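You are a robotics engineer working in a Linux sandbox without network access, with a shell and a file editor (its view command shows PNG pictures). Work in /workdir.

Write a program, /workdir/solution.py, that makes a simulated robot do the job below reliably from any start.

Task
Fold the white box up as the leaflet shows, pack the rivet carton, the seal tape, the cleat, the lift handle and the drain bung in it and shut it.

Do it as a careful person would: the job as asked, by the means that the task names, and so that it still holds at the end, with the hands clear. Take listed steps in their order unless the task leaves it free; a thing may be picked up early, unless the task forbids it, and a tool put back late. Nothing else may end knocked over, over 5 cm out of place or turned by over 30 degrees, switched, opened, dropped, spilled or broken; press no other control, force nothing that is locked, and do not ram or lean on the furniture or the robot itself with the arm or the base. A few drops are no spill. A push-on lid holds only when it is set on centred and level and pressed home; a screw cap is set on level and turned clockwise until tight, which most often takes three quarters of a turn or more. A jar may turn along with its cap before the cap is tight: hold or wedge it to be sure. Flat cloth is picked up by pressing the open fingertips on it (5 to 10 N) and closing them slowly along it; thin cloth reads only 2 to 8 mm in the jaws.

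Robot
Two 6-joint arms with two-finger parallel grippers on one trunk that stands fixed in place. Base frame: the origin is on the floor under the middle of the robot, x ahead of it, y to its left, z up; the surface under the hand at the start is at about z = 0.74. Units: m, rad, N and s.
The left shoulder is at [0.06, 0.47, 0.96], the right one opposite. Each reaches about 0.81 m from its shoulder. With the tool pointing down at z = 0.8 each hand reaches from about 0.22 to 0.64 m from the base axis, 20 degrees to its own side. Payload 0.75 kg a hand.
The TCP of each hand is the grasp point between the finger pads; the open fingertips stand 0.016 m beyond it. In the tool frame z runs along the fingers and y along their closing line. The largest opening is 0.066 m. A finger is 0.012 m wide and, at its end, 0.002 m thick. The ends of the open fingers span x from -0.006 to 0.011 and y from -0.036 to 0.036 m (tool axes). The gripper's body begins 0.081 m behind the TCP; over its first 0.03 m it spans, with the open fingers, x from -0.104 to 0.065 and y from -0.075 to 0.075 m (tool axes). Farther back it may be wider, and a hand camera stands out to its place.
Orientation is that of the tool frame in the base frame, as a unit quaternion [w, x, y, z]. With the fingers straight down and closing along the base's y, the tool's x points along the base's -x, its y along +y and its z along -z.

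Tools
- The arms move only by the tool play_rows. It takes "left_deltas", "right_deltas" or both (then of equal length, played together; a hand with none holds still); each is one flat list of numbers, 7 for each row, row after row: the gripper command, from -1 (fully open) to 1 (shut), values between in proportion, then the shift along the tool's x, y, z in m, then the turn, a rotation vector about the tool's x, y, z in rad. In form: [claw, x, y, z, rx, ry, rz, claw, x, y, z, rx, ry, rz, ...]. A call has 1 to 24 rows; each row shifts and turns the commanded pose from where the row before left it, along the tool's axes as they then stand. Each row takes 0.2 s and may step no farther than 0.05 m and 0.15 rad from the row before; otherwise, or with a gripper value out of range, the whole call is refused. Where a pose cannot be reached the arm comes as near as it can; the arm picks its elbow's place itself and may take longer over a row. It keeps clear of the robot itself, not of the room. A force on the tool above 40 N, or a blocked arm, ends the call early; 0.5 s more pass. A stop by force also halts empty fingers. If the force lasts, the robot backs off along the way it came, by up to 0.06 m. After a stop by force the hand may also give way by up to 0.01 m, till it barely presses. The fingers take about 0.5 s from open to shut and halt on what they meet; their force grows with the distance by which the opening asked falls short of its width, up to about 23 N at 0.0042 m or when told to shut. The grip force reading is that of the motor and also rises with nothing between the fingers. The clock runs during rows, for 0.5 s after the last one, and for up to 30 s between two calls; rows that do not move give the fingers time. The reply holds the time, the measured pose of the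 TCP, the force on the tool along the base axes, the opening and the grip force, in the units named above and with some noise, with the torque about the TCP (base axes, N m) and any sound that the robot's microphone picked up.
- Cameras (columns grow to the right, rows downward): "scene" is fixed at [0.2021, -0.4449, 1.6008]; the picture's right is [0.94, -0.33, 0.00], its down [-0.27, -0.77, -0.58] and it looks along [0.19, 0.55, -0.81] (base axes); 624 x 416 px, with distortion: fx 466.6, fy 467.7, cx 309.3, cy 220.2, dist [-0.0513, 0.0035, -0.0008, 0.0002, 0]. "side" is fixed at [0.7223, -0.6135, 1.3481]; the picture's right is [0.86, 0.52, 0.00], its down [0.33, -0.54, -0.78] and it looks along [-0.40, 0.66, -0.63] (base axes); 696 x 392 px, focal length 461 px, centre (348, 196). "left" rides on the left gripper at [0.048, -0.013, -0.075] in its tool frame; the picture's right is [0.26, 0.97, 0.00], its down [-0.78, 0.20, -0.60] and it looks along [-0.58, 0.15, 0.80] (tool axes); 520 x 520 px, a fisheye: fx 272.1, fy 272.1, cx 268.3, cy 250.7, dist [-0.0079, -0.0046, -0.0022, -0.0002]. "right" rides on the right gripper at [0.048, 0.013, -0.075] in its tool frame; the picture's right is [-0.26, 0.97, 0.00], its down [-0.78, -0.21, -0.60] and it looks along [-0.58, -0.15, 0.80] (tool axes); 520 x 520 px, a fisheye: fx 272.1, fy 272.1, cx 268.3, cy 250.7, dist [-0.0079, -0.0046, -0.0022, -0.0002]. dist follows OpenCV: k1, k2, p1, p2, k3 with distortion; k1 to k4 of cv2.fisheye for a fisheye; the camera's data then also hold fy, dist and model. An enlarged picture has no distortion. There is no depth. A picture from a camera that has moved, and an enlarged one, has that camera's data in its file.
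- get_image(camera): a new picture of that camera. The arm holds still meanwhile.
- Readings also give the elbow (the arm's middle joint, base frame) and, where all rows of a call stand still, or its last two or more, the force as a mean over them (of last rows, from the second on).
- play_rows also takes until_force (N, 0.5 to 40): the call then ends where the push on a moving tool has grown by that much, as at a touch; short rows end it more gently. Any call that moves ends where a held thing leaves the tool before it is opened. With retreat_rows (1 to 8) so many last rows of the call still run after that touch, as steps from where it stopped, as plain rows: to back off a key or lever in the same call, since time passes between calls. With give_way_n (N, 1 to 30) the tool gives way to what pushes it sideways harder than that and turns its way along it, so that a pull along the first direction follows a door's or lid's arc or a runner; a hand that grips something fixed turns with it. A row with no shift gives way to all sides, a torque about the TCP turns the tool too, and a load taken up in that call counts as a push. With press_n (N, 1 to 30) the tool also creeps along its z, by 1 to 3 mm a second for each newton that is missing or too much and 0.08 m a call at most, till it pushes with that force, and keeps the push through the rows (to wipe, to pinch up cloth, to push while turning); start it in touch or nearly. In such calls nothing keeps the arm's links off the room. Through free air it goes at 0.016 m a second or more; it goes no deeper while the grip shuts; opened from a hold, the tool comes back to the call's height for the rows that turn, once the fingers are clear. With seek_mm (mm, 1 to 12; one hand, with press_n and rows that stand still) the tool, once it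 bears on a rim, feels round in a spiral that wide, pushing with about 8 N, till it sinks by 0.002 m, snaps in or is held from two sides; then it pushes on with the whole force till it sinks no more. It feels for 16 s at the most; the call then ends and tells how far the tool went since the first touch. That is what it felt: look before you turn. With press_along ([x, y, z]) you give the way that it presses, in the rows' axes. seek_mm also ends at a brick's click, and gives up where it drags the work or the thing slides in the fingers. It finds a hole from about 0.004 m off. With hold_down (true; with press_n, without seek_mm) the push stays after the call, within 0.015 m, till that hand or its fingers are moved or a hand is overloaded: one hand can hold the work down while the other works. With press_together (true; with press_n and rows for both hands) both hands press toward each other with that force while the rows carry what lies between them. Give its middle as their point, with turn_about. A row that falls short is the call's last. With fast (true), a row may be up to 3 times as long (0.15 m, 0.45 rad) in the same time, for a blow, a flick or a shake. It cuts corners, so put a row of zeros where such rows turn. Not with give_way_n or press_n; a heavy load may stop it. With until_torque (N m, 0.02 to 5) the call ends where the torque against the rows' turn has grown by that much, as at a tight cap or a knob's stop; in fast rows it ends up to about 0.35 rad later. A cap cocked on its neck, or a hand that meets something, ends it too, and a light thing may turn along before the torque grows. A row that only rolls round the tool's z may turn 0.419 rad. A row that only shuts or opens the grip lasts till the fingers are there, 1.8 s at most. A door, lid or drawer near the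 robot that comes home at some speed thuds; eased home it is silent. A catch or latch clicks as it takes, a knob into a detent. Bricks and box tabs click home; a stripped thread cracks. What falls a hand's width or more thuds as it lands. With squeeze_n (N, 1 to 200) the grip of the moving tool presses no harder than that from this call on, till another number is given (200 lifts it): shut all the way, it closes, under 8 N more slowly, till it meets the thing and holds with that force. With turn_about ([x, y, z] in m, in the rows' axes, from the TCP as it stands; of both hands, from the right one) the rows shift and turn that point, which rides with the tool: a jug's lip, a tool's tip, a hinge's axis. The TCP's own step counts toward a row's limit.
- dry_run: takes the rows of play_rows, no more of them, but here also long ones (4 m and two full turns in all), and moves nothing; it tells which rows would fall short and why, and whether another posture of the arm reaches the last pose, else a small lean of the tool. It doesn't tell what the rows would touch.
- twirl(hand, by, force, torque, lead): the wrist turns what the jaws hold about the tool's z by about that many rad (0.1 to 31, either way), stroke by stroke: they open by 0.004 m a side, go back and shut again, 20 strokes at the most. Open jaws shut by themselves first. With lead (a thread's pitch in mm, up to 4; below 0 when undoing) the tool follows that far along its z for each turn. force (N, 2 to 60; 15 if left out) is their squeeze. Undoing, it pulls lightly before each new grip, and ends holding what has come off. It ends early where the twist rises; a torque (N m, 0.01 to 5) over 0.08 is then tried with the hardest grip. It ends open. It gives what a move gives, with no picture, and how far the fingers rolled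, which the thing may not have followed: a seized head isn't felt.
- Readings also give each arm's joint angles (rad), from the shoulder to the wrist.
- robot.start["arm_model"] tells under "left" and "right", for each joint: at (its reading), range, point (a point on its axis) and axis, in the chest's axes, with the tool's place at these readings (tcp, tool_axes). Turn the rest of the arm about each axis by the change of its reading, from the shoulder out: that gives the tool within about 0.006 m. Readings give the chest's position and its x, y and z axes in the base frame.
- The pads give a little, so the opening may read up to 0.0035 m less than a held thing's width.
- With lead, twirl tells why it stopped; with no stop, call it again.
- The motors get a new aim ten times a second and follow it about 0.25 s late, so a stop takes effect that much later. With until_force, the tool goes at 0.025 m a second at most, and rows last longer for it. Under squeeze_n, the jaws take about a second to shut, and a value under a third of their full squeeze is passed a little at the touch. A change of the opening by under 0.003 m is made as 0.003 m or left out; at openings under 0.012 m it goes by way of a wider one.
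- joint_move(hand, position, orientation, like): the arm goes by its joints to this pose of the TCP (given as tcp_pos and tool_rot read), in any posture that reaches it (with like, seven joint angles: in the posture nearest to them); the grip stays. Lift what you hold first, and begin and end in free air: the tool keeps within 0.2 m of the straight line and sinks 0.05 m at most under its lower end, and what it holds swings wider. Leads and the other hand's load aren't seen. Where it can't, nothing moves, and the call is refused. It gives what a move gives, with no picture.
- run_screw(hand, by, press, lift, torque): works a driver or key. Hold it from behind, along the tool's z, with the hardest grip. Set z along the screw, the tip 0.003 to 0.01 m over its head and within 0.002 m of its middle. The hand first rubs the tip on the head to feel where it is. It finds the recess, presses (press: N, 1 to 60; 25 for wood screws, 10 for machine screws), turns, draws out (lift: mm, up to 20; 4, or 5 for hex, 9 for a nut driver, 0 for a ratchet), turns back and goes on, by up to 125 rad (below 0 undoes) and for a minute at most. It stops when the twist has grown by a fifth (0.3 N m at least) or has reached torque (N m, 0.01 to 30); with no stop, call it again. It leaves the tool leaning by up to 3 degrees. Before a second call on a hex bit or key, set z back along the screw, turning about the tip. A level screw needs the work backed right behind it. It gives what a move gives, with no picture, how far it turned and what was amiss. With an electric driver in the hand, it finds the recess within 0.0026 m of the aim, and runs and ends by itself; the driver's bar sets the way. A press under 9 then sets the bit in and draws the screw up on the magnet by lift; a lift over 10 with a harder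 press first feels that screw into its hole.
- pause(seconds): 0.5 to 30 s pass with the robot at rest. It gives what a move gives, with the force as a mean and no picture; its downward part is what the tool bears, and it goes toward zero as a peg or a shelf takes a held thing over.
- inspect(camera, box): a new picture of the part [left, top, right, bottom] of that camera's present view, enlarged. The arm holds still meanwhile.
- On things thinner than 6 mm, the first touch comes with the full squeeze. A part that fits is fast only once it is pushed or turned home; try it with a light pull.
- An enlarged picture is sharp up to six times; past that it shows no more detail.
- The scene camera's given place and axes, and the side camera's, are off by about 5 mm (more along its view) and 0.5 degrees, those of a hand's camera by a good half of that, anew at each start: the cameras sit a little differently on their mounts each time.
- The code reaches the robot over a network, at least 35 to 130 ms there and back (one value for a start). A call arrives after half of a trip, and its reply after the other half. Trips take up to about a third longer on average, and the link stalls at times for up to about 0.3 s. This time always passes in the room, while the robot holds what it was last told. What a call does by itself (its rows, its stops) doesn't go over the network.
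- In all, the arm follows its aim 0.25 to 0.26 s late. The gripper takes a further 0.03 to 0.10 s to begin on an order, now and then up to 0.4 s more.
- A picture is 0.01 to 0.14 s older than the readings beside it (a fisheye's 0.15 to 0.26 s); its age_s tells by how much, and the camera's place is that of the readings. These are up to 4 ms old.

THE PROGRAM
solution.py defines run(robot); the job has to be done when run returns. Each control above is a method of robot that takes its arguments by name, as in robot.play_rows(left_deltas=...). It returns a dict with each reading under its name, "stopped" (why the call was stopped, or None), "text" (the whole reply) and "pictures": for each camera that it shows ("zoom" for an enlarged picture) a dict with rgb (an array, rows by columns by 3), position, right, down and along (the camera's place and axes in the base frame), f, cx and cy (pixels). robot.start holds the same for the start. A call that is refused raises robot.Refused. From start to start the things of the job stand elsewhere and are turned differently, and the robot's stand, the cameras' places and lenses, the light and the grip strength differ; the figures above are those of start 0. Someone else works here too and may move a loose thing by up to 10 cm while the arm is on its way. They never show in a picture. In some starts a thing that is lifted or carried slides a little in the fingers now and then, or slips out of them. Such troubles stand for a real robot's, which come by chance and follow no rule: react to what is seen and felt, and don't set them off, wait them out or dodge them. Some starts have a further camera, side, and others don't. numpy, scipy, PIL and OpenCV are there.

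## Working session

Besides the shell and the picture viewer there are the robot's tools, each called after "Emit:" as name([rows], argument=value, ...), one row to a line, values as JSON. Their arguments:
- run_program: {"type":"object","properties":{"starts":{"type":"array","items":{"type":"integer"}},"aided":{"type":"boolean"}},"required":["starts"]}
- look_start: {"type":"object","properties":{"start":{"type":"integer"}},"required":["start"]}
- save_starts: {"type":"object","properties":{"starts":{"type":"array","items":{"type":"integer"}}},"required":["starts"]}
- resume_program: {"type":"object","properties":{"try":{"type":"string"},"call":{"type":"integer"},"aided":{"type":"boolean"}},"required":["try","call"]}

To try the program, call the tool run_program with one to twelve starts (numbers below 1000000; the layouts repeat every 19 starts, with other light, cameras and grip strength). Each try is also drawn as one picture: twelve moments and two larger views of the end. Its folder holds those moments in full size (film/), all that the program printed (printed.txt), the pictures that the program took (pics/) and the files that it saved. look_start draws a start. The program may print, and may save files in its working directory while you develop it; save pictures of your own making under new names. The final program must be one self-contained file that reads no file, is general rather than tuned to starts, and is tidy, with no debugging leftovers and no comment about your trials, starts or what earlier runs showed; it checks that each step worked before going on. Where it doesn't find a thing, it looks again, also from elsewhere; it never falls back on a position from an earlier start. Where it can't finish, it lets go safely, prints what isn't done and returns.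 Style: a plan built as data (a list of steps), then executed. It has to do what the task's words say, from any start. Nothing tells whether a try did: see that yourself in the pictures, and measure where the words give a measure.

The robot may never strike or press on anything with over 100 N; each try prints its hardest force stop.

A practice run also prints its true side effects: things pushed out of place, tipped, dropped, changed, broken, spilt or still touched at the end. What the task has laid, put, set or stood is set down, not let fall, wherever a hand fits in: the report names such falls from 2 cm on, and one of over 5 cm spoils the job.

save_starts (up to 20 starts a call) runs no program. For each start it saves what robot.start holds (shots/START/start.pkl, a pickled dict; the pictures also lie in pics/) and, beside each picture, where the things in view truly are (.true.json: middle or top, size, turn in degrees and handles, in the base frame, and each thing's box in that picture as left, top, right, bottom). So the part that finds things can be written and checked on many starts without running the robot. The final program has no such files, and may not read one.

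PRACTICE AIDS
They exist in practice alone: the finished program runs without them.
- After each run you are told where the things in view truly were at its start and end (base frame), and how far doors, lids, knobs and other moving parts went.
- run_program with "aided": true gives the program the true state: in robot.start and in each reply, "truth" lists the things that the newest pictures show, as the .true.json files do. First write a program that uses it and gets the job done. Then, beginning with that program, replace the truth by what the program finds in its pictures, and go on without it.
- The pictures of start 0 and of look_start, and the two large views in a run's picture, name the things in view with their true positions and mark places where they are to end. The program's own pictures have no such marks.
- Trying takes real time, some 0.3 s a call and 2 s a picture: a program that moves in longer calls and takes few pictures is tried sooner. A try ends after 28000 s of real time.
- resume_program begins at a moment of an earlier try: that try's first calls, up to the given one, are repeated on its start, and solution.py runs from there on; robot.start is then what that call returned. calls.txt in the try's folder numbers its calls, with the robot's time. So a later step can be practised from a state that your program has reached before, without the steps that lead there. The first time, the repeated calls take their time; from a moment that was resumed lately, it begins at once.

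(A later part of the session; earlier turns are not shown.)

View /workdir/pics/a.png

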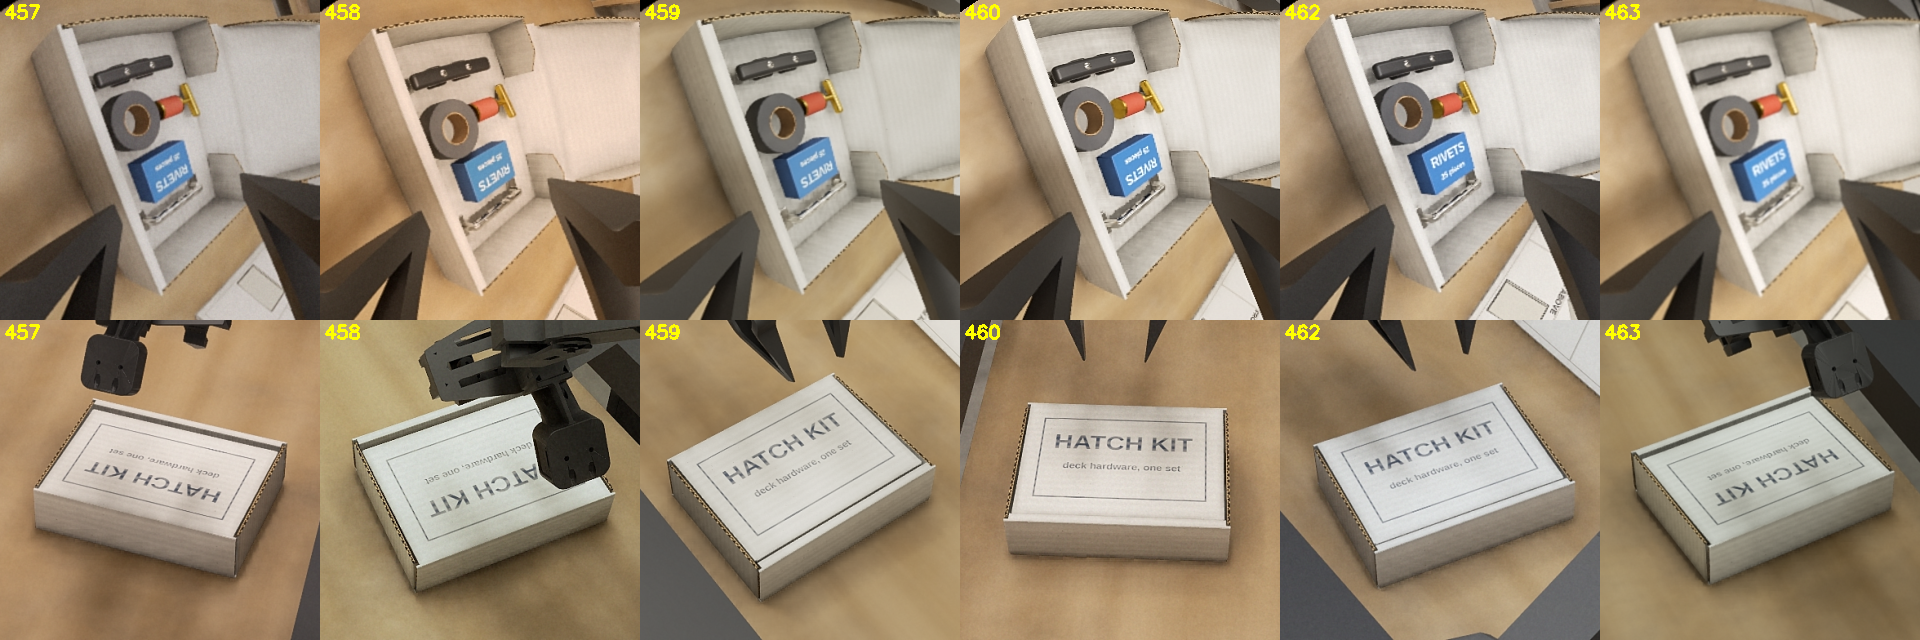

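Emit:
run_program(starts=[464,468,469,470,480,484])

```text
start 464: the program ran to its end; ended at 966 s after 527 calls; force stops 0; side effects: none; picture: runs/176_start464/film.png
truly, at the start (base frame, m): white box middle [0.414, 0.066, 0.741], turned -7.0 degrees; rivet carton middle [0.511, -0.313, 0.75], turned 100.0 degrees; white box inside top [0.415, 0.068, 0.743], turned -7.0 degrees; seal tape middle [0.511, -0.202, 0.749], turned 89.0 degrees; cleat middle [0.635, -0.118, 0.749], turned 175.0 degrees; lift handle middle [0.582, -0.198, 0.75], turned 102.0 degrees; drain bung middle [0.419, -0.19, 0.75], turned 17.0 degrees; white box left side middle [0.289, 0.081, 0.741], turned to 0.0 degrees (shut 90.0, open 0.0); white box left front ear middle [0.277, -0.021, 0.741], turned to -0.0 degrees (shut 90.0, open 0.0); white box front wall middle [0.402, -0.035, 0.741], turned to -0.0 degrees (shut 90.0, open 0.0); white box wall top middle [0.399, -0.062, 0.741], turned to -0.0 degrees (shut 90.0, open 0.0); white box left back ear middle [0.301, 0.181, 0.741], turned to 0.0 degrees (shut 90.0, open 0.0); white box back wall middle [0.426, 0.167, 0.741], turned to -0.0 degrees (shut 90.0, open 0.0); lamp rocker middle [0.37, -0.38, 0.759], turned -87.0 degrees; white box inner wall middle [0.396, -0.089, 0.741], turned to -0.0 degrees (shut 90.0, open 0.0); voltmeter middle [0.455, -0.395, 0.754], turned -86.0 degrees
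truly, at the end (base frame, m): white box middle [0.361, 0.083, 0.741], turned -13.0 degrees; rivet carton middle [0.39, 0.072, 0.753], turned 77.0 degrees; white box inside top [0.361, 0.085, 0.743], turned -13.0 degrees; seal tape middle [0.341, 0.066, 0.752], turned 111.0 degrees; cleat middle [0.296, 0.094, 0.752], turned -103.0 degrees; lift handle middle [0.425, 0.068, 0.753], turned 76.0 degrees; drain bung middle [0.346, 0.121, 0.753], turned 78.0 degrees; lamp rocker middle [0.37, -0.38, 0.759], turned -87.0 degrees; lamp rocker middle [0.37, -0.436, 0.759], turned -94.0 degrees; lamp rocker middle [0.37, -0.492, 0.759], turned -88.0 degrees; horn rocker middle [0.37, -0.548, 0.759], turned -92.0 degrees; voltmeter middle [0.455, -0.395, 0.754], turned -86.0 degrees; power outlet barrel middle [0.455, -0.47, 0.76], turned -90.0 degrees; main switch grip middle [0.455, -0.538, 0.756], turned -96.0 degrees; cube relay middle [0.53, -0.405, 0.758], turned -85.0 degrees; cube relay middle [0.53, -0.471, 0.758], turned -93.0 degrees
truly, parts that move: white box left side turns from 90 (shut) to 0 (open) degrees: 0 at the start, 0 to 144.9 on the way, 89.1 at the end; white box left front ear turns from 90 (shut) to 0 (open) degrees: -0 at the start, -18.9 to 154.6 on the way, 89.6 at the end; white box front wall turns from 90 (shut) to 0 (open) degrees: -0 at the start, -2.3 to 90.8 on the way, 89.4 at the end; white box wall top turns from 90 (shut) to 0 (open) degrees: -0 at the start, -0.2 to 97.4 on the way, 89.1 at the end; white box left back ear turns from 90 (shut) to 0 (open) degrees: 0 at the start, -19.2 to 154.1 on the way, 85.9 at the end; white box back wall turns from 90 (shut) to 0 (open) degrees: -0 at the start, -1.1 to 90.5 on the way, 87.5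 at the end; white box inner wall turns from 90 (shut) to 0 (open) degrees: -0 at the start, -0 to 109.4 on the way, 90.1 at the end; white box left lid wing turns from 90 (shut) to 0 (open) degrees: 0 at the start, 0 to 163.5 on the way, 92.6 at the end
Done: find the blank and the things
Done: fold the far side up
Done: fold the near side up
Done: fold the near back ear in
Done: fold the far back ear in
Done: fold the far front ear in
Done: fold the near front ear in
Done: raise the front wall
Done: roll the inner wall over
Done: press the tabs home
Done: lift the lid off the table
Done: fold the far wing
Done: crease the far wing
Done: fold the near wing
Done: crease the near wing
Done: fold the flap
Done: bring the tray near the things
Done: pack the rivet carton
Done: pack the seal tape
Done: pack the cleat
Done: pack the lift handle
Done: pack the drain bung
Done: check the tray's contents
Done: shut the lid
Done: take the hands away

start 468: the program ran to its end; ended at 973 s after 523 calls; force stops 0; side effects: none; picture: runs/176_start468/film.png
truly, at the start (base frame, m): white box middle [0.414, 0.212, 0.741], turned 1.0 degrees; rivet carton middle [0.304, -0.219, 0.75], turned -29.0 degrees; white box inside top [0.414, 0.214, 0.743], turned 1.0 degrees; seal tape middle [0.539, -0.081, 0.749], turned -146.0 degrees; cleat middle [0.554, -0.271, 0.749], turned 38.0 degrees; lift handle middle [0.353, -0.049, 0.75], turned 119.0 degrees; drain bung middle [0.443, -0.11, 0.75], turned -19.0 degrees; voltmeter middle [0.455, -0.345, 0.754], turned -86.0 degrees; lamp rocker middle [0.37, -0.33, 0.759], turned -87.0 degrees; white box front wall middle [0.416, 0.111, 0.741], turned to -0.0 degrees (shut 90.0, open 0.0); white box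 left side middle [0.288, 0.21, 0.741], turned to 0.0 degrees (shut 90.0, open 0.0); cube relay middle [0.53, -0.355, 0.758], turned -85.0 degrees; white box wall top middle [0.417, 0.083, 0.741], turned to -0.0 degrees (shut 90.0, open 0.0); white box left front ear middle [0.29, 0.107, 0.741], turned to -0.0 degrees (shut 90.0, open 0.0); lamp rocker middle [0.37, -0.386, 0.759], turned -94.0 degrees; white box back wall middle [0.412, 0.314, 0.741], turned to -0.0 degrees (shut 90.0, open 0.0)
truly, at the end (base frame, m): white box middle [0.337, 0.101, 0.741], turned -4.0 degrees; rivet carton middle [0.368, 0.101, 0.753], turned -92.0 degrees; white box inside top [0.337, 0.103, 0.743], turned -4.0 degrees; seal tape middle [0.313, 0.076, 0.752], turned -66.0 degrees; cleat middle [0.275, 0.102, 0.752], turned -95.0 degrees; lift handle middle [0.405, 0.099, 0.753], turned -95.0 degrees; drain bung middle [0.317, 0.134, 0.753], turned 87.0 degrees; lamp rocker middle [0.37, -0.386, 0.759], turned -94.0 degrees; lamp rocker middle [0.37, -0.442, 0.759], turned -88.0 degrees; lamp rocker middle [0.37, -0.33, 0.759], turned -87.0 degrees; horn rocker middle [0.37, -0.498, 0.759], turned -92.0 degrees; power outlet barrel middle [0.455, -0.42, 0.76], turned -90.0 degrees; voltmeter middle [0.455, -0.345, 0.754], turned -86.0 degrees; main switch grip middle [0.455, -0.488, 0.756], turned -96.0 degrees; white box left back ear middle [0.268, 0.18, 0.766], turned to 89.4 degrees (shut 90.0, open 0.0); cube relay middle [0.53, -0.421, 0.758], turned -93.0 degrees
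truly, parts that move: white box front wall turns from 90 (shut) to 0 (open) degrees: -0 at the start, -3 to 90.8 on the way, 89.4 at the end; white box left side turns from 90 (shut) to 0 (open) degrees: 0 at the start, 0 to 146.5 on the way, 89.7 at the end; white box wall top turns from 90 (shut) to 0 (open) degrees: -0 at the start, -0.1 to 97.3 on the way, 91.1 at the end; white box left front ear turns from 90 (shut) to 0 (open) degrees: -0 at the start, -22.9 to 153.7 on the way, 89.6 at the end; white box back wall turns from 90 (shut) to 0 (open) degrees: -0 at the start, -1 to 90.5 on the way, 87.5 at the end; white box left lid wing turns from 90 (shut) to 0 (open) degrees: 0 at the start, 0 to 165.6 on the way, 94.4 at the end; white box left back ear turns from 90 (shut) to 0 (open) degrees: 0 at the start, -23.2 to 154.3 on the way, 89.4 at the end; white box lid turns from 90 (shut) to 0 (open) degrees: 0 at the start, -7.2 to 93.3 on the way, 93.3 at the end
Done: find the blank and the things
Done: fold the far side up
Done: fold the near side up
Done: fold the near back ear in
Done: fold the far back ear in
Done: fold the far front ear in
Done: fold the near front ear in
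Done: raise the front wall
Done: roll the inner wall over
Done: press the tabs home
Done: lift the lid off the table
Done: fold the far wing
Done: crease the far wing
Done: fold the near wing
Done: crease the near wing
Done: fold the flap
Done: bring the tray near the things
Done: pack the rivet carton
Done: pack the seal tape
Done: pack the cleat
Done: pack the lift handle
Done: pack the drain bung
Done: check the tray's contents
Done: shut the lid
Done: take the hands away

start 469: the program ran to its end; ended at 956 s after 533 calls; force stops 0; side effects: none; picture: runs/176_start469/film.png
truly, at the start (base frame, m): white box middle [0.35, 0.149, 0.741], turned -11.0 degrees; rivet carton middle [0.335, -0.312, 0.75], turned -141.0 degrees; white box inside top [0.35, 0.15, 0.743], turned -11.0 degrees; seal tape middle [0.479, -0.23, 0.749], turned 99.0 degrees; cleat middle [0.541, -0.03, 0.749], turned -68.0 degrees; lift handle middle [0.427, -0.1, 0.75], turned 81.0 degrees; drain bung middle [0.326, -0.186, 0.75], turned -30.0 degrees; white box front wall middle [0.331, 0.049, 0.741], turned to -0.0 degrees (shut 90.0, open 0.0); white box wall top middle [0.326, 0.022, 0.741], turned to -0.0 degrees (shut 90.0, open 0.0); white box inner wall middle [0.321, -0.005, 0.741], turned to -0.0 degrees (shut 90.0, open 0.0); cube relay middle [0.48, -0.405, 0.758], turned -85.0 degrees; voltmeter middle [0.405, -0.395, 0.754], turned -86.0 degrees; white box right front ear middle [0.454, 0.025, 0.741], turned to -0.0 degrees (shut 90.0, open 0.0); lamp rocker middle [0.32, -0.38, 0.759], turned -87.0 degrees; white box right side middle [0.474, 0.125, 0.741], turned to 0.0 degrees (shut 90.0, open 0.0); white box left front ear middle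 [0.207, 0.072, 0.741], turned to -0.0 degrees (shut 90.0, open 0.0)
truly, at the end (base frame, m): white box middle [0.334, 0.063, 0.741], turned 3.0 degrees; rivet carton middle [0.365, 0.066, 0.753], turned 94.0 degrees; white box inside top [0.334, 0.065, 0.743], turned 3.0 degrees; seal tape middle [0.315, 0.042, 0.752], turned -53.0 degrees; cleat middle [0.271, 0.061, 0.752], turned -87.0 degrees; lift handle middle [0.403, 0.065, 0.753], turned 94.0 degrees; drain bung middle [0.31, 0.099, 0.753], turned 95.0 degrees; lamp rocker middle [0.32, -0.38, 0.759], turned -87.0 degrees; lamp rocker middle [0.32, -0.436, 0.759], turned -94.0 degrees; lamp rocker middle [0.32, -0.492, 0.759], turned -88.0 degrees; voltmeter middle [0.405, -0.395, 0.754], turned -86.0 degrees; power outlet barrel middle [0.405, -0.47, 0.76], turned -90.0 degrees; horn rocker middle [0.32, -0.548, 0.759], turned -92.0 degrees; main switch grip middle [0.405, -0.538, 0.756], turned -96.0 degrees; cube relay middle [0.48, -0.405, 0.758], turned -85.0 degrees; cube relay middle [0.48, -0.471, 0.758], turned -93.0 degrees
truly, parts that move: white box front wall turns from 90 (shut) to 0 (open) degrees: -0 at the start, -2.5 to 90.6 on the way, 89.4 at the end; white box wall top turns from 90 (shut) to 0 (open) degrees: -0 at the start, -0.1 to 97.4 on the way, 88.5 at the end; white box inner wall turns from 90 (shut) to 0 (open) degrees: -0 at the start, -0 to 110.1 on the way, 90.7 at the end; white box right front ear turns from 90 (shut) to 0 (open) degrees: -0 at the start, -26.2 to 154.3 on the way, 89.6 at the end; white box right side turns from 90 (shut) to 0 (open) degrees: 0 at the start, 0 to 147.6 on the way, 89.7 at the end; white box left front ear turns from 90 (shut)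 to 0 (open) degrees: -0 at the start, -33.4 to 152.8 on the way, 89.6 at the end; white box left lid wing turns from 90 (shut) to 0 (open) degrees: 0 at the start, 0 to 166.1 on the way, 94 at the end; white box back wall turns from 90 (shut) to 0 (open) degrees: -0 at the start, -1 to 90.6 on the way, 87.5 at the end
Done: find the blank and the things
Done: fold the far side up
Done: fold the near side up
Done: fold the near back ear in
Done: fold the far back ear in
Done: fold the far front ear in
Done: fold the near front ear in
Done: raise the front wall
Done: roll the inner wall over
Done: press the tabs home
Done: lift the lid off the table
Done: fold the far wing
Done: crease the far wing
Done: fold the near wing
Done: crease the near wing
Done: fold the flap
Done: bring the tray near the things
Done: pack the rivet carton
Done: pack the seal tape
Done: pack the cleat
Done: pack the lift handle
Done: pack the drain bung
Done: check the tray's contents
Done: shut the lid
Done: take the hands away

start 470: the program ran to its end; ended at 1021 s after 548 calls; force stops 0; side effects: none; picture: runs/176_start470/film.png
truly, at the start (base frame, m): white box middle [0.423, 0.274, 0.741], turned -19.0 degrees; rivet carton middle [0.64, 0.089, 0.75], turned 65.0 degrees; white box inside top [0.423, 0.276, 0.743], turned -19.0 degrees; seal tape middle [0.5, 0.009, 0.749], turned 42.0 degrees; cleat middle [0.401, -0.061, 0.749], turned -170.0 degrees; lift handle middle [0.431, -0.177, 0.75], turned 175.0 degrees; drain bung middle [0.538, -0.121, 0.75], turned -26.0 degrees; white box front wall middle [0.391, 0.178, 0.741], turned to -0.0 degrees (shut 90.0, open 0.0); white box wall top middle [0.382, 0.152, 0.741], turned to -0.0 degrees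 (shut 90.0, open 0.0); white box left front ear middle [0.271, 0.217, 0.741], turned to -0.0 degrees (shut 90.0, open 0.0); white box inner wall middle [0.373, 0.126, 0.741], turned to -0.0 degrees (shut 90.0, open 0.0); white box left side middle [0.303, 0.315, 0.741], turned to 0.0 degrees (shut 90.0, open 0.0); white box right front ear middle [0.51, 0.137, 0.741], turned to -0.0 degrees (shut 90.0, open 0.0); white box back wall middle [0.455, 0.37, 0.741], turned to -0.0 degrees (shut 90.0, open 0.0); white box right side middle [0.542, 0.234, 0.741], turned to 0.0 degrees (shut 90.0, open 0.0); lamp rocker middle [0.42, -0.23, 0.759], turned -87.0 degrees
truly, at the end (base frame, m): white box middle [0.347, 0.103, 0.741], turned -10.0 degrees; rivet carton middle [0.376, 0.1, 0.753], turned 80.0 degrees; white box inside top [0.348, 0.104, 0.743], turned -10.0 degrees; seal tape middle [0.319, 0.081, 0.752], turned 159.0 degrees; cleat middle [0.286, 0.116, 0.752], turned -100.0 degrees; lift handle middle [0.415, 0.091, 0.753], turned -101.0 degrees; drain bung middle [0.332, 0.135, 0.753], turned 80.0 degrees; horn rocker middle [0.42, -0.398, 0.759], turned -92.0 degrees; lamp rocker middle [0.42, -0.342, 0.759], turned -88.0 degrees; lamp rocker middle [0.42, -0.286, 0.759], turned -94.0 degrees; lamp rocker middle [0.42, -0.23, 0.759], turned -87.0 degrees; main switch grip middle [0.505, -0.388, 0.756], turned -96.0 degrees; white box left back ear middle [0.288, 0.188, 0.766], turned to 89.4 degrees (shut 90.0, open 0.0); power outlet barrel middle [0.505, -0.32, 0.76], turned -90.0 degrees; white box back wall middle [0.361, 0.179, 0.766], turned to 87.6 degrees (shut 90.0, open 0.0); voltmeter middle [0.505, -0.245, 0.754], turned -86.0 degrees
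truly, parts that move: white box front wall turns from 90 (shut) to 0 (open) degrees: -0 at the start, -2.2 to 90.5 on the way, 89.4 at the end; white box wall top turns from 90 (shut) to 0 (open) degrees: -0 at the start, -0.1 to 97.3 on the way, 86.8 at the end; white box left front ear turns from 90 (shut) to 0 (open) degrees: -0 at the start, -36.6 to 154.8 on the way, 89.6 at the end; white box inner wall turns from 90 (shut) to 0 (open) degrees: -0 at the start, -0 to 110.3 on the way, 92.4 at the end; white box left side turns from 90 (shut) to 0 (open) degrees: 0 at the start, 0 to 150.9 on the way, 89.7 at the end; white box right front ear turns from 90 (shut) to 0 (open) degrees: -0 at the start, -22.7 to 153.5 on the way, 89.6 at the end; white box back wall turns from 90 (shut) to 0 (open) degrees: -0 at the start, -1 to 90.5 on the way, 87.6 at the end; white box right side turns from 90 (shut) to 0 (open) degrees: 0 at the start, 0 to 146.3 on the way, 89.7 at the end
Done: find the blank and the things
Done: fold the far side up
Done: fold the near side up
Done: fold the near back ear in
Done: fold the far back ear in
Done: fold the far front ear in
Done: fold the near front ear in
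Done: raise the front wall
Done: roll the inner wall over
Done: press the tabs home
Done: lift the lid off the table
Done: fold the far wing
Done: crease the far wing
Done: fold the near wing
Done: crease the near wing
Done: fold the flap
Done: bring the tray near the things
Done: pack the rivet carton
Done: pack the seal tape
Done: pack the cleat
Done: pack the lift handle
Done: pack the drain bung
Done: check the tray's contents
Done: shut the lid
Done: take the hands away

start 480: the program ran to its end; ended at 961 s after 536 calls; force stops 0; side effects: none; picture: runs/176_start480/film.png
truly, at the start (base frame, m): white box middle [0.388, 0.142, 0.741], turned -21.0 degrees; rivet carton middle [0.361, -0.146, 0.75], turned 108.0 degrees; white box inside top [0.389, 0.144, 0.743], turned -21.0 degrees; seal tape middle [0.649, -0.194, 0.749], turned -98.0 degrees; cleat middle [0.51, -0.297, 0.749], turned 33.0 degrees; lift handle middle [0.499, -0.057, 0.75], turned 178.0 degrees; drain bung middle [0.538, -0.183, 0.75], turned 31.0 degrees; white box front wall middle [0.352, 0.048, 0.741], turned to -0.0 degrees (shut 90.0, open 0.0); white box wall top middle [0.342, 0.022, 0.741], turned to -0.0 degrees (shut 90.0, open 0.0); white box inner wall middle [0.333, -0.004, 0.741], turned to -0.0 degrees (shut 90.0, open 0.0); white box left front ear middle [0.234, 0.091, 0.741], turned to -0.0 degrees (shut 90.0, open 0.0); white box left side middle [0.27, 0.187, 0.741], turned to 0.0 degrees (shut 90.0, open 0.0); white box right front ear middle [0.47, 0.002, 0.741], turned to -0.0 degrees (shut 90.0, open 0.0); white box right side middle [0.506, 0.098, 0.741], turned to 0.0 degrees (shut 90.0, open 0.0); white box back wall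 middle [0.424, 0.237, 0.741], turned to -0.0 degrees (shut 90.0, open 0.0); white box left back ear middle [0.305, 0.281, 0.741], turned to 0.0 degrees (shut 90.0, open 0.0)
truly, at the end (base frame, m): white box middle [0.375, 0.079, 0.741], turned -14.0 degrees; rivet carton middle [0.404, 0.069, 0.753], turned 77.0 degrees; white box inside top [0.375, 0.08, 0.743], turned -14.0 degrees; seal tape middle [0.344, 0.055, 0.752], turned -31.0 degrees; lift handle middle [0.438, 0.06, 0.753], turned -104.0 degrees; drain bung middle [0.361, 0.122, 0.753], turned -105.0 degrees; lamp rocker middle [0.42, -0.38, 0.759], turned -87.0 degrees; lamp rocker middle [0.42, -0.436, 0.759], turned -94.0 degrees; lamp rocker middle [0.42, -0.492, 0.759], turned -88.0 degrees; horn rocker middle [0.42, -0.548, 0.759], turned -92.0 degrees; voltmeter middle [0.505, -0.395, 0.754], turned -86.0 degrees; power outlet barrel middle [0.505, -0.47, 0.76], turned -90.0 degrees; white box left back ear middle [0.32, 0.168, 0.766], turned to 89.4 degrees (shut 90.0, open 0.0); main switch grip middle [0.505, -0.538, 0.756], turned -96.0 degrees; cube relay middle [0.58, -0.405, 0.758], turned -85.0 degrees; white box back wall middle [0.393, 0.154, 0.766], turned to 87.5 degrees (shut 90.0, open 0.0)
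truly, parts that move: white box front wall turns from 90 (shut) to 0 (open) degrees: -0 at the start, -1.7 to 90.9 on the way, 89.4 at the end; white box wall top turns from 90 (shut) to 0 (open) degrees: -0 at the start, -0.1 to 97.3 on the way, 89.7 at the end; white box inner wall turns from 90 (shut) to 0 (open) degrees: -0 at the start, -0 to 109.6 on the way, 89.4 at the end; white box left front ear turns from 90 (shut) to 0 (open) degrees: -0 at the start, -28.6 to 154.1 on the way, 89.6 at the end; white box left side turns from 90 (shut) to 0 (open) degrees: 0 at the start, 0 to 148.8 on the way, 89.3 at the end; white box right front ear turns from 90 (shut) to 0 (open) degrees: -0 at the start, -21.3 to 154.7 on the way, 89.6 at the end; white box right side turns from 90 (shut) to 0 (open) degrees: 0 at the start, 0 to 145.8 on the way, 89.5 at the end; white box back wall turns from 90 (shut) to 0 (open) degrees: -0 at the start, -1 to 90.5 on the way, 87.5 at the end
Done: find the blank and the things
Done: fold the far side up
Done: fold the near side up
Done: fold the near back ear in
Done: fold the far back ear in
Done: fold the far front ear in
Done: fold the near front ear in
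Done: raise the front wall
Done: roll the inner wall over
Done: press the tabs home
Done: lift the lid off the table
Done: fold the far wing
Done: crease the far wing
Done: fold the near wing
Done: crease the near wing
Done: fold the flap
Done: bring the tray near the things
Done: pack the rivet carton
Done: pack the seal tape
Done: pack the cleat
Done: pack the lift handle
Done: pack the drain bung
Done: check the tray's contents
Done: shut the lid
Done: take the hands away

start 484: the program ran to its end; ended at 1196 s after 687 calls; force stops 0; side effects: none; picture: runs/176_start484/film.png
truly, at the start (base frame, m): white box middle [0.275, 0.279, 0.741], turned -27.0 degrees; rivet carton middle [0.364, -0.12, 0.75], turned 20.0 degrees; white box inside top [0.276, 0.28, 0.743], turned -27.0 degrees; seal tape middle [0.525, -0.033, 0.749], turned 166.0 degrees; cleat middle [0.623, 0.073, 0.749], turned -3.0 degrees; lift handle middle [0.476, 0.068, 0.75], turned 15.0 degrees; drain bung middle [0.353, 0.027, 0.75], turned 4.0 degrees; white box right back ear middle [0.433, 0.312, 0.741], turned to 0.0 degrees (shut 90.0, open 0.0); white box right lid wing middle [0.469, 0.405, 0.741], turned to 0.0 degrees (shut 90.0, open 0.0); leaflet middle [0.635, 0.401, 0.873], turned -97.0 degrees; white box back wall middle [0.321, 0.369, 0.741], turned to -0.0 degrees (shut 90.0, open 0.0); white box lid middle [0.364, 0.455, 0.741], turned to 0.0 degrees (shut 90.0, open 0.0); white box right side middle [0.388, 0.222, 0.741], turned to 0.0 degrees (shut 90.0, open 0.0); white box lid flap middle [0.405, 0.536, 0.741], turned to 0.0 degrees (shut 90.0, open 0.0); lamp rocker middle [0.32, -0.18, 0.759], turned -87.0 degrees; white box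 left lid wing middle [0.262, 0.51, 0.741], turned to 0.0 degrees (shut 90.0, open 0.0)
truly, at the end (base frame, m): white box middle [0.336, 0.201, 0.741], turned 14.0 degrees; rivet carton middle [0.363, 0.214, 0.753], turned -76.0 degrees; white box inside top [0.335, 0.203, 0.743], turned 14.0 degrees; seal tape middle [0.323, 0.167, 0.752], turned -123.0 degrees; cleat middle [0.273, 0.185, 0.752], turned 104.0 degrees; lift handle middle [0.4, 0.221, 0.753], turned -76.0 degrees; drain bung middle [0.305, 0.232, 0.753], turned 104.0 degrees; horn rocker middle [0.32, -0.348, 0.759], turned -92.0 degrees; lamp rocker middle [0.32, -0.292, 0.759], turned -88.0 degrees; main switch grip middle [0.405, -0.338, 0.756], turned -96.0 degrees; lamp rocker middle [0.32, -0.236, 0.759], turned -94.0 degrees; power outlet barrel middle [0.405, -0.27, 0.76], turned -90.0 degrees; white box back wall middle [0.317, 0.277, 0.766], turned to 87.5 degrees (shut 90.0, open 0.0); white box left back ear middle [0.246, 0.255, 0.766], turned to 89.4 degrees (shut 90.0, open 0.0); white box right back ear middle [0.39, 0.29, 0.766], turned to 89.4 degrees (shut 90.0, open 0.0); white box lid middle [0.334, 0.208, 0.789], turned to 93.6 degrees (shut 90.0, open 0.0)
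truly, parts that move: white box right back ear turns from 90 (shut) to 0 (open) degrees: 0 at the start, -38.9 to 153.2 on the way, 89.4 at the end; white box right lid wing turns from 90 (shut) to 0 (open) degrees: 0 at the start, -0.2 to 166.5 on the way, 94.7 at the end; white box back wall turns from 90 (shut) to 0 (open) degrees: -0 at the start, -1.7 to 90.5 on the way, 87.5 at the end; white box lid turns from 90 (shut) to 0 (open) degrees: 0 at the start, -6.8 to 93.6 on the way, 93.6 at the end; white box right side turns from 90 (shut) to 0 (open) degrees: 0 at the start, 0 to 151.4 on the way, 89.8 at the end; white box lid flap turns from 90 (shut) to 0 (open) degrees: 0 at the start, -12.7 to 117.4 on the way, 86.1 at the end; white box left lid wing turns from 90 (shut) to 0 (open) degrees: 0 at the start, 0 to 164.4 on the way, 92.9 at the end; white box left back ear turns from 90 (shut) to 0 (open) degrees: 0 at the start, -40.1 to 154.8 on the way, 89.4 at the end
Done: find the blank and the things
Done: fold the far side up
Done: fold the near side up
Done: fold the near back ear in
Done: fold the far back ear in
Done: fold the far front ear in
Done: fold the near front ear in
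Done: raise the front wall
Done: roll the inner wall over
Done: press the tabs home
Done: lift the lid off the table
Done: fold the far wing
Done: crease the far wing
Done: fold the near wing
Done: crease the near wing
Done: fold the flap
Done: bring the tray near the things
Done: pack the rivet carton
Done: pack the seal tape
Done: pack the cleat
Done: pack the lift handle
Done: pack the drain bung
Done: check the tray's contents
Done: shut the lid
Done: take the hands away
```

```bash
cd /workdir; bash /tmp/ends2.sh 176; cmp solution.py /tmp/solution_175.py && echo same; head -16 solution.py; grep -n "print(\|open(\|truth\|pickle\|imwrite" solution.py | cut -c1-110; grep -niE "#.*(start [0-9]|trial|run [0-9]|earlier|debug|todo)" solution.py
```

```text
same
"""Fold a flat mailer box up, pack five things in it and shut it, with two arms.

The job is the list PLAN near the end. A model of the box (its place and the angle of every crease) is fitted to the
pictures before and after each step; the hands' paths are worked out from that model and checked against it.
"""
import contextlib
import functools
import itertools
import re

import numpy as np
import cv2
from scipy.spatial.transform import Rotation as Rot
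from scipy.optimize import least_squares
from scipy.spatial.distance import cdist
from scipy import ndimage
2200:                print(f"Perhaps not packed: the {thing.name} is seen neither at its place in the tray nor
2326:            print(f"Could not {what}: {trouble}.")
2327:            print("Not done:", "; ".join(entry[0] for entry in PLAN[k:]))
2329:        print("Done:", what + (f" (attempt {job.attempt + 1})" if job.attempt else ""))
```

View /workdir/pics/a.png

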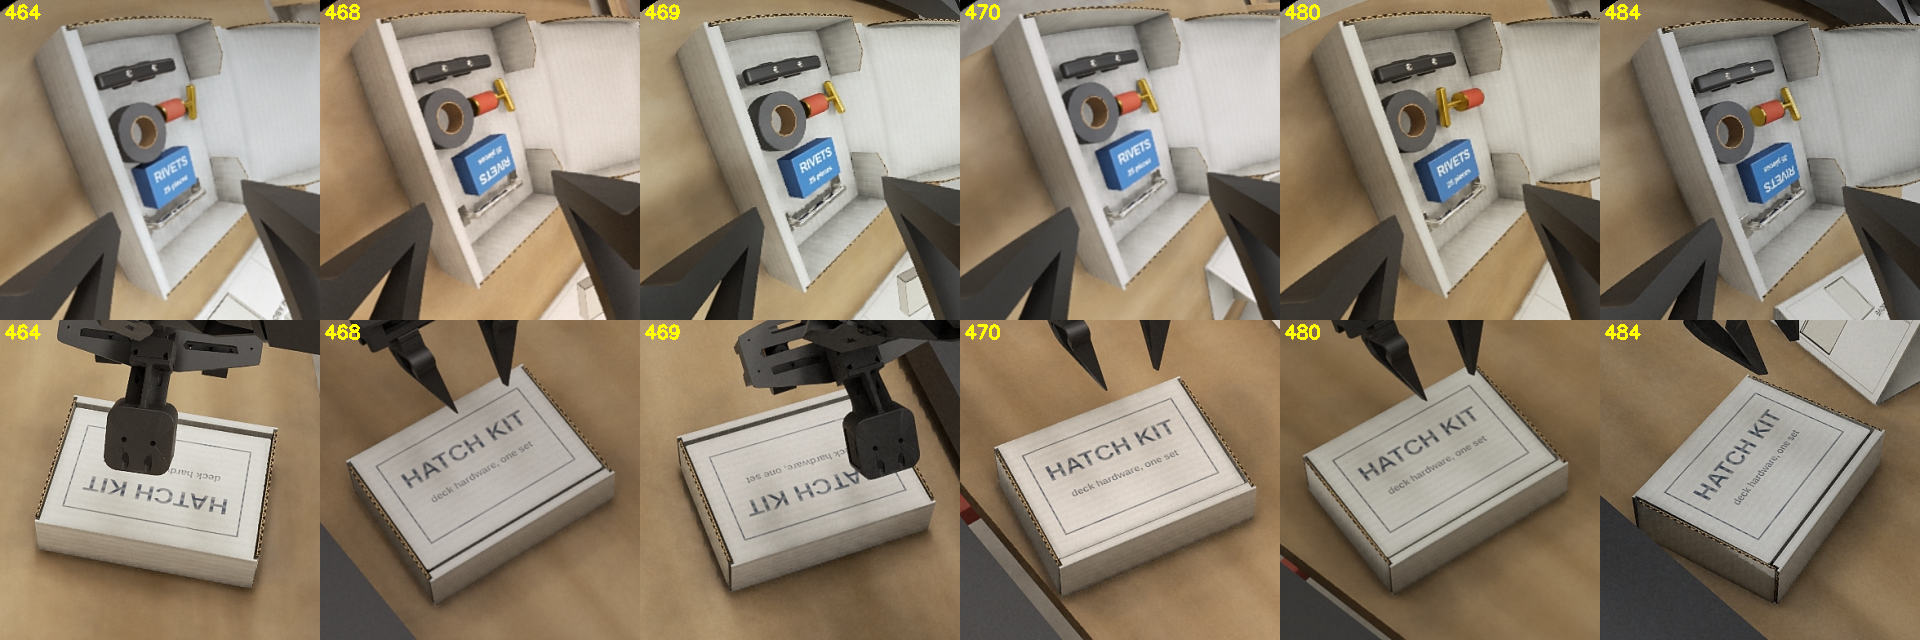

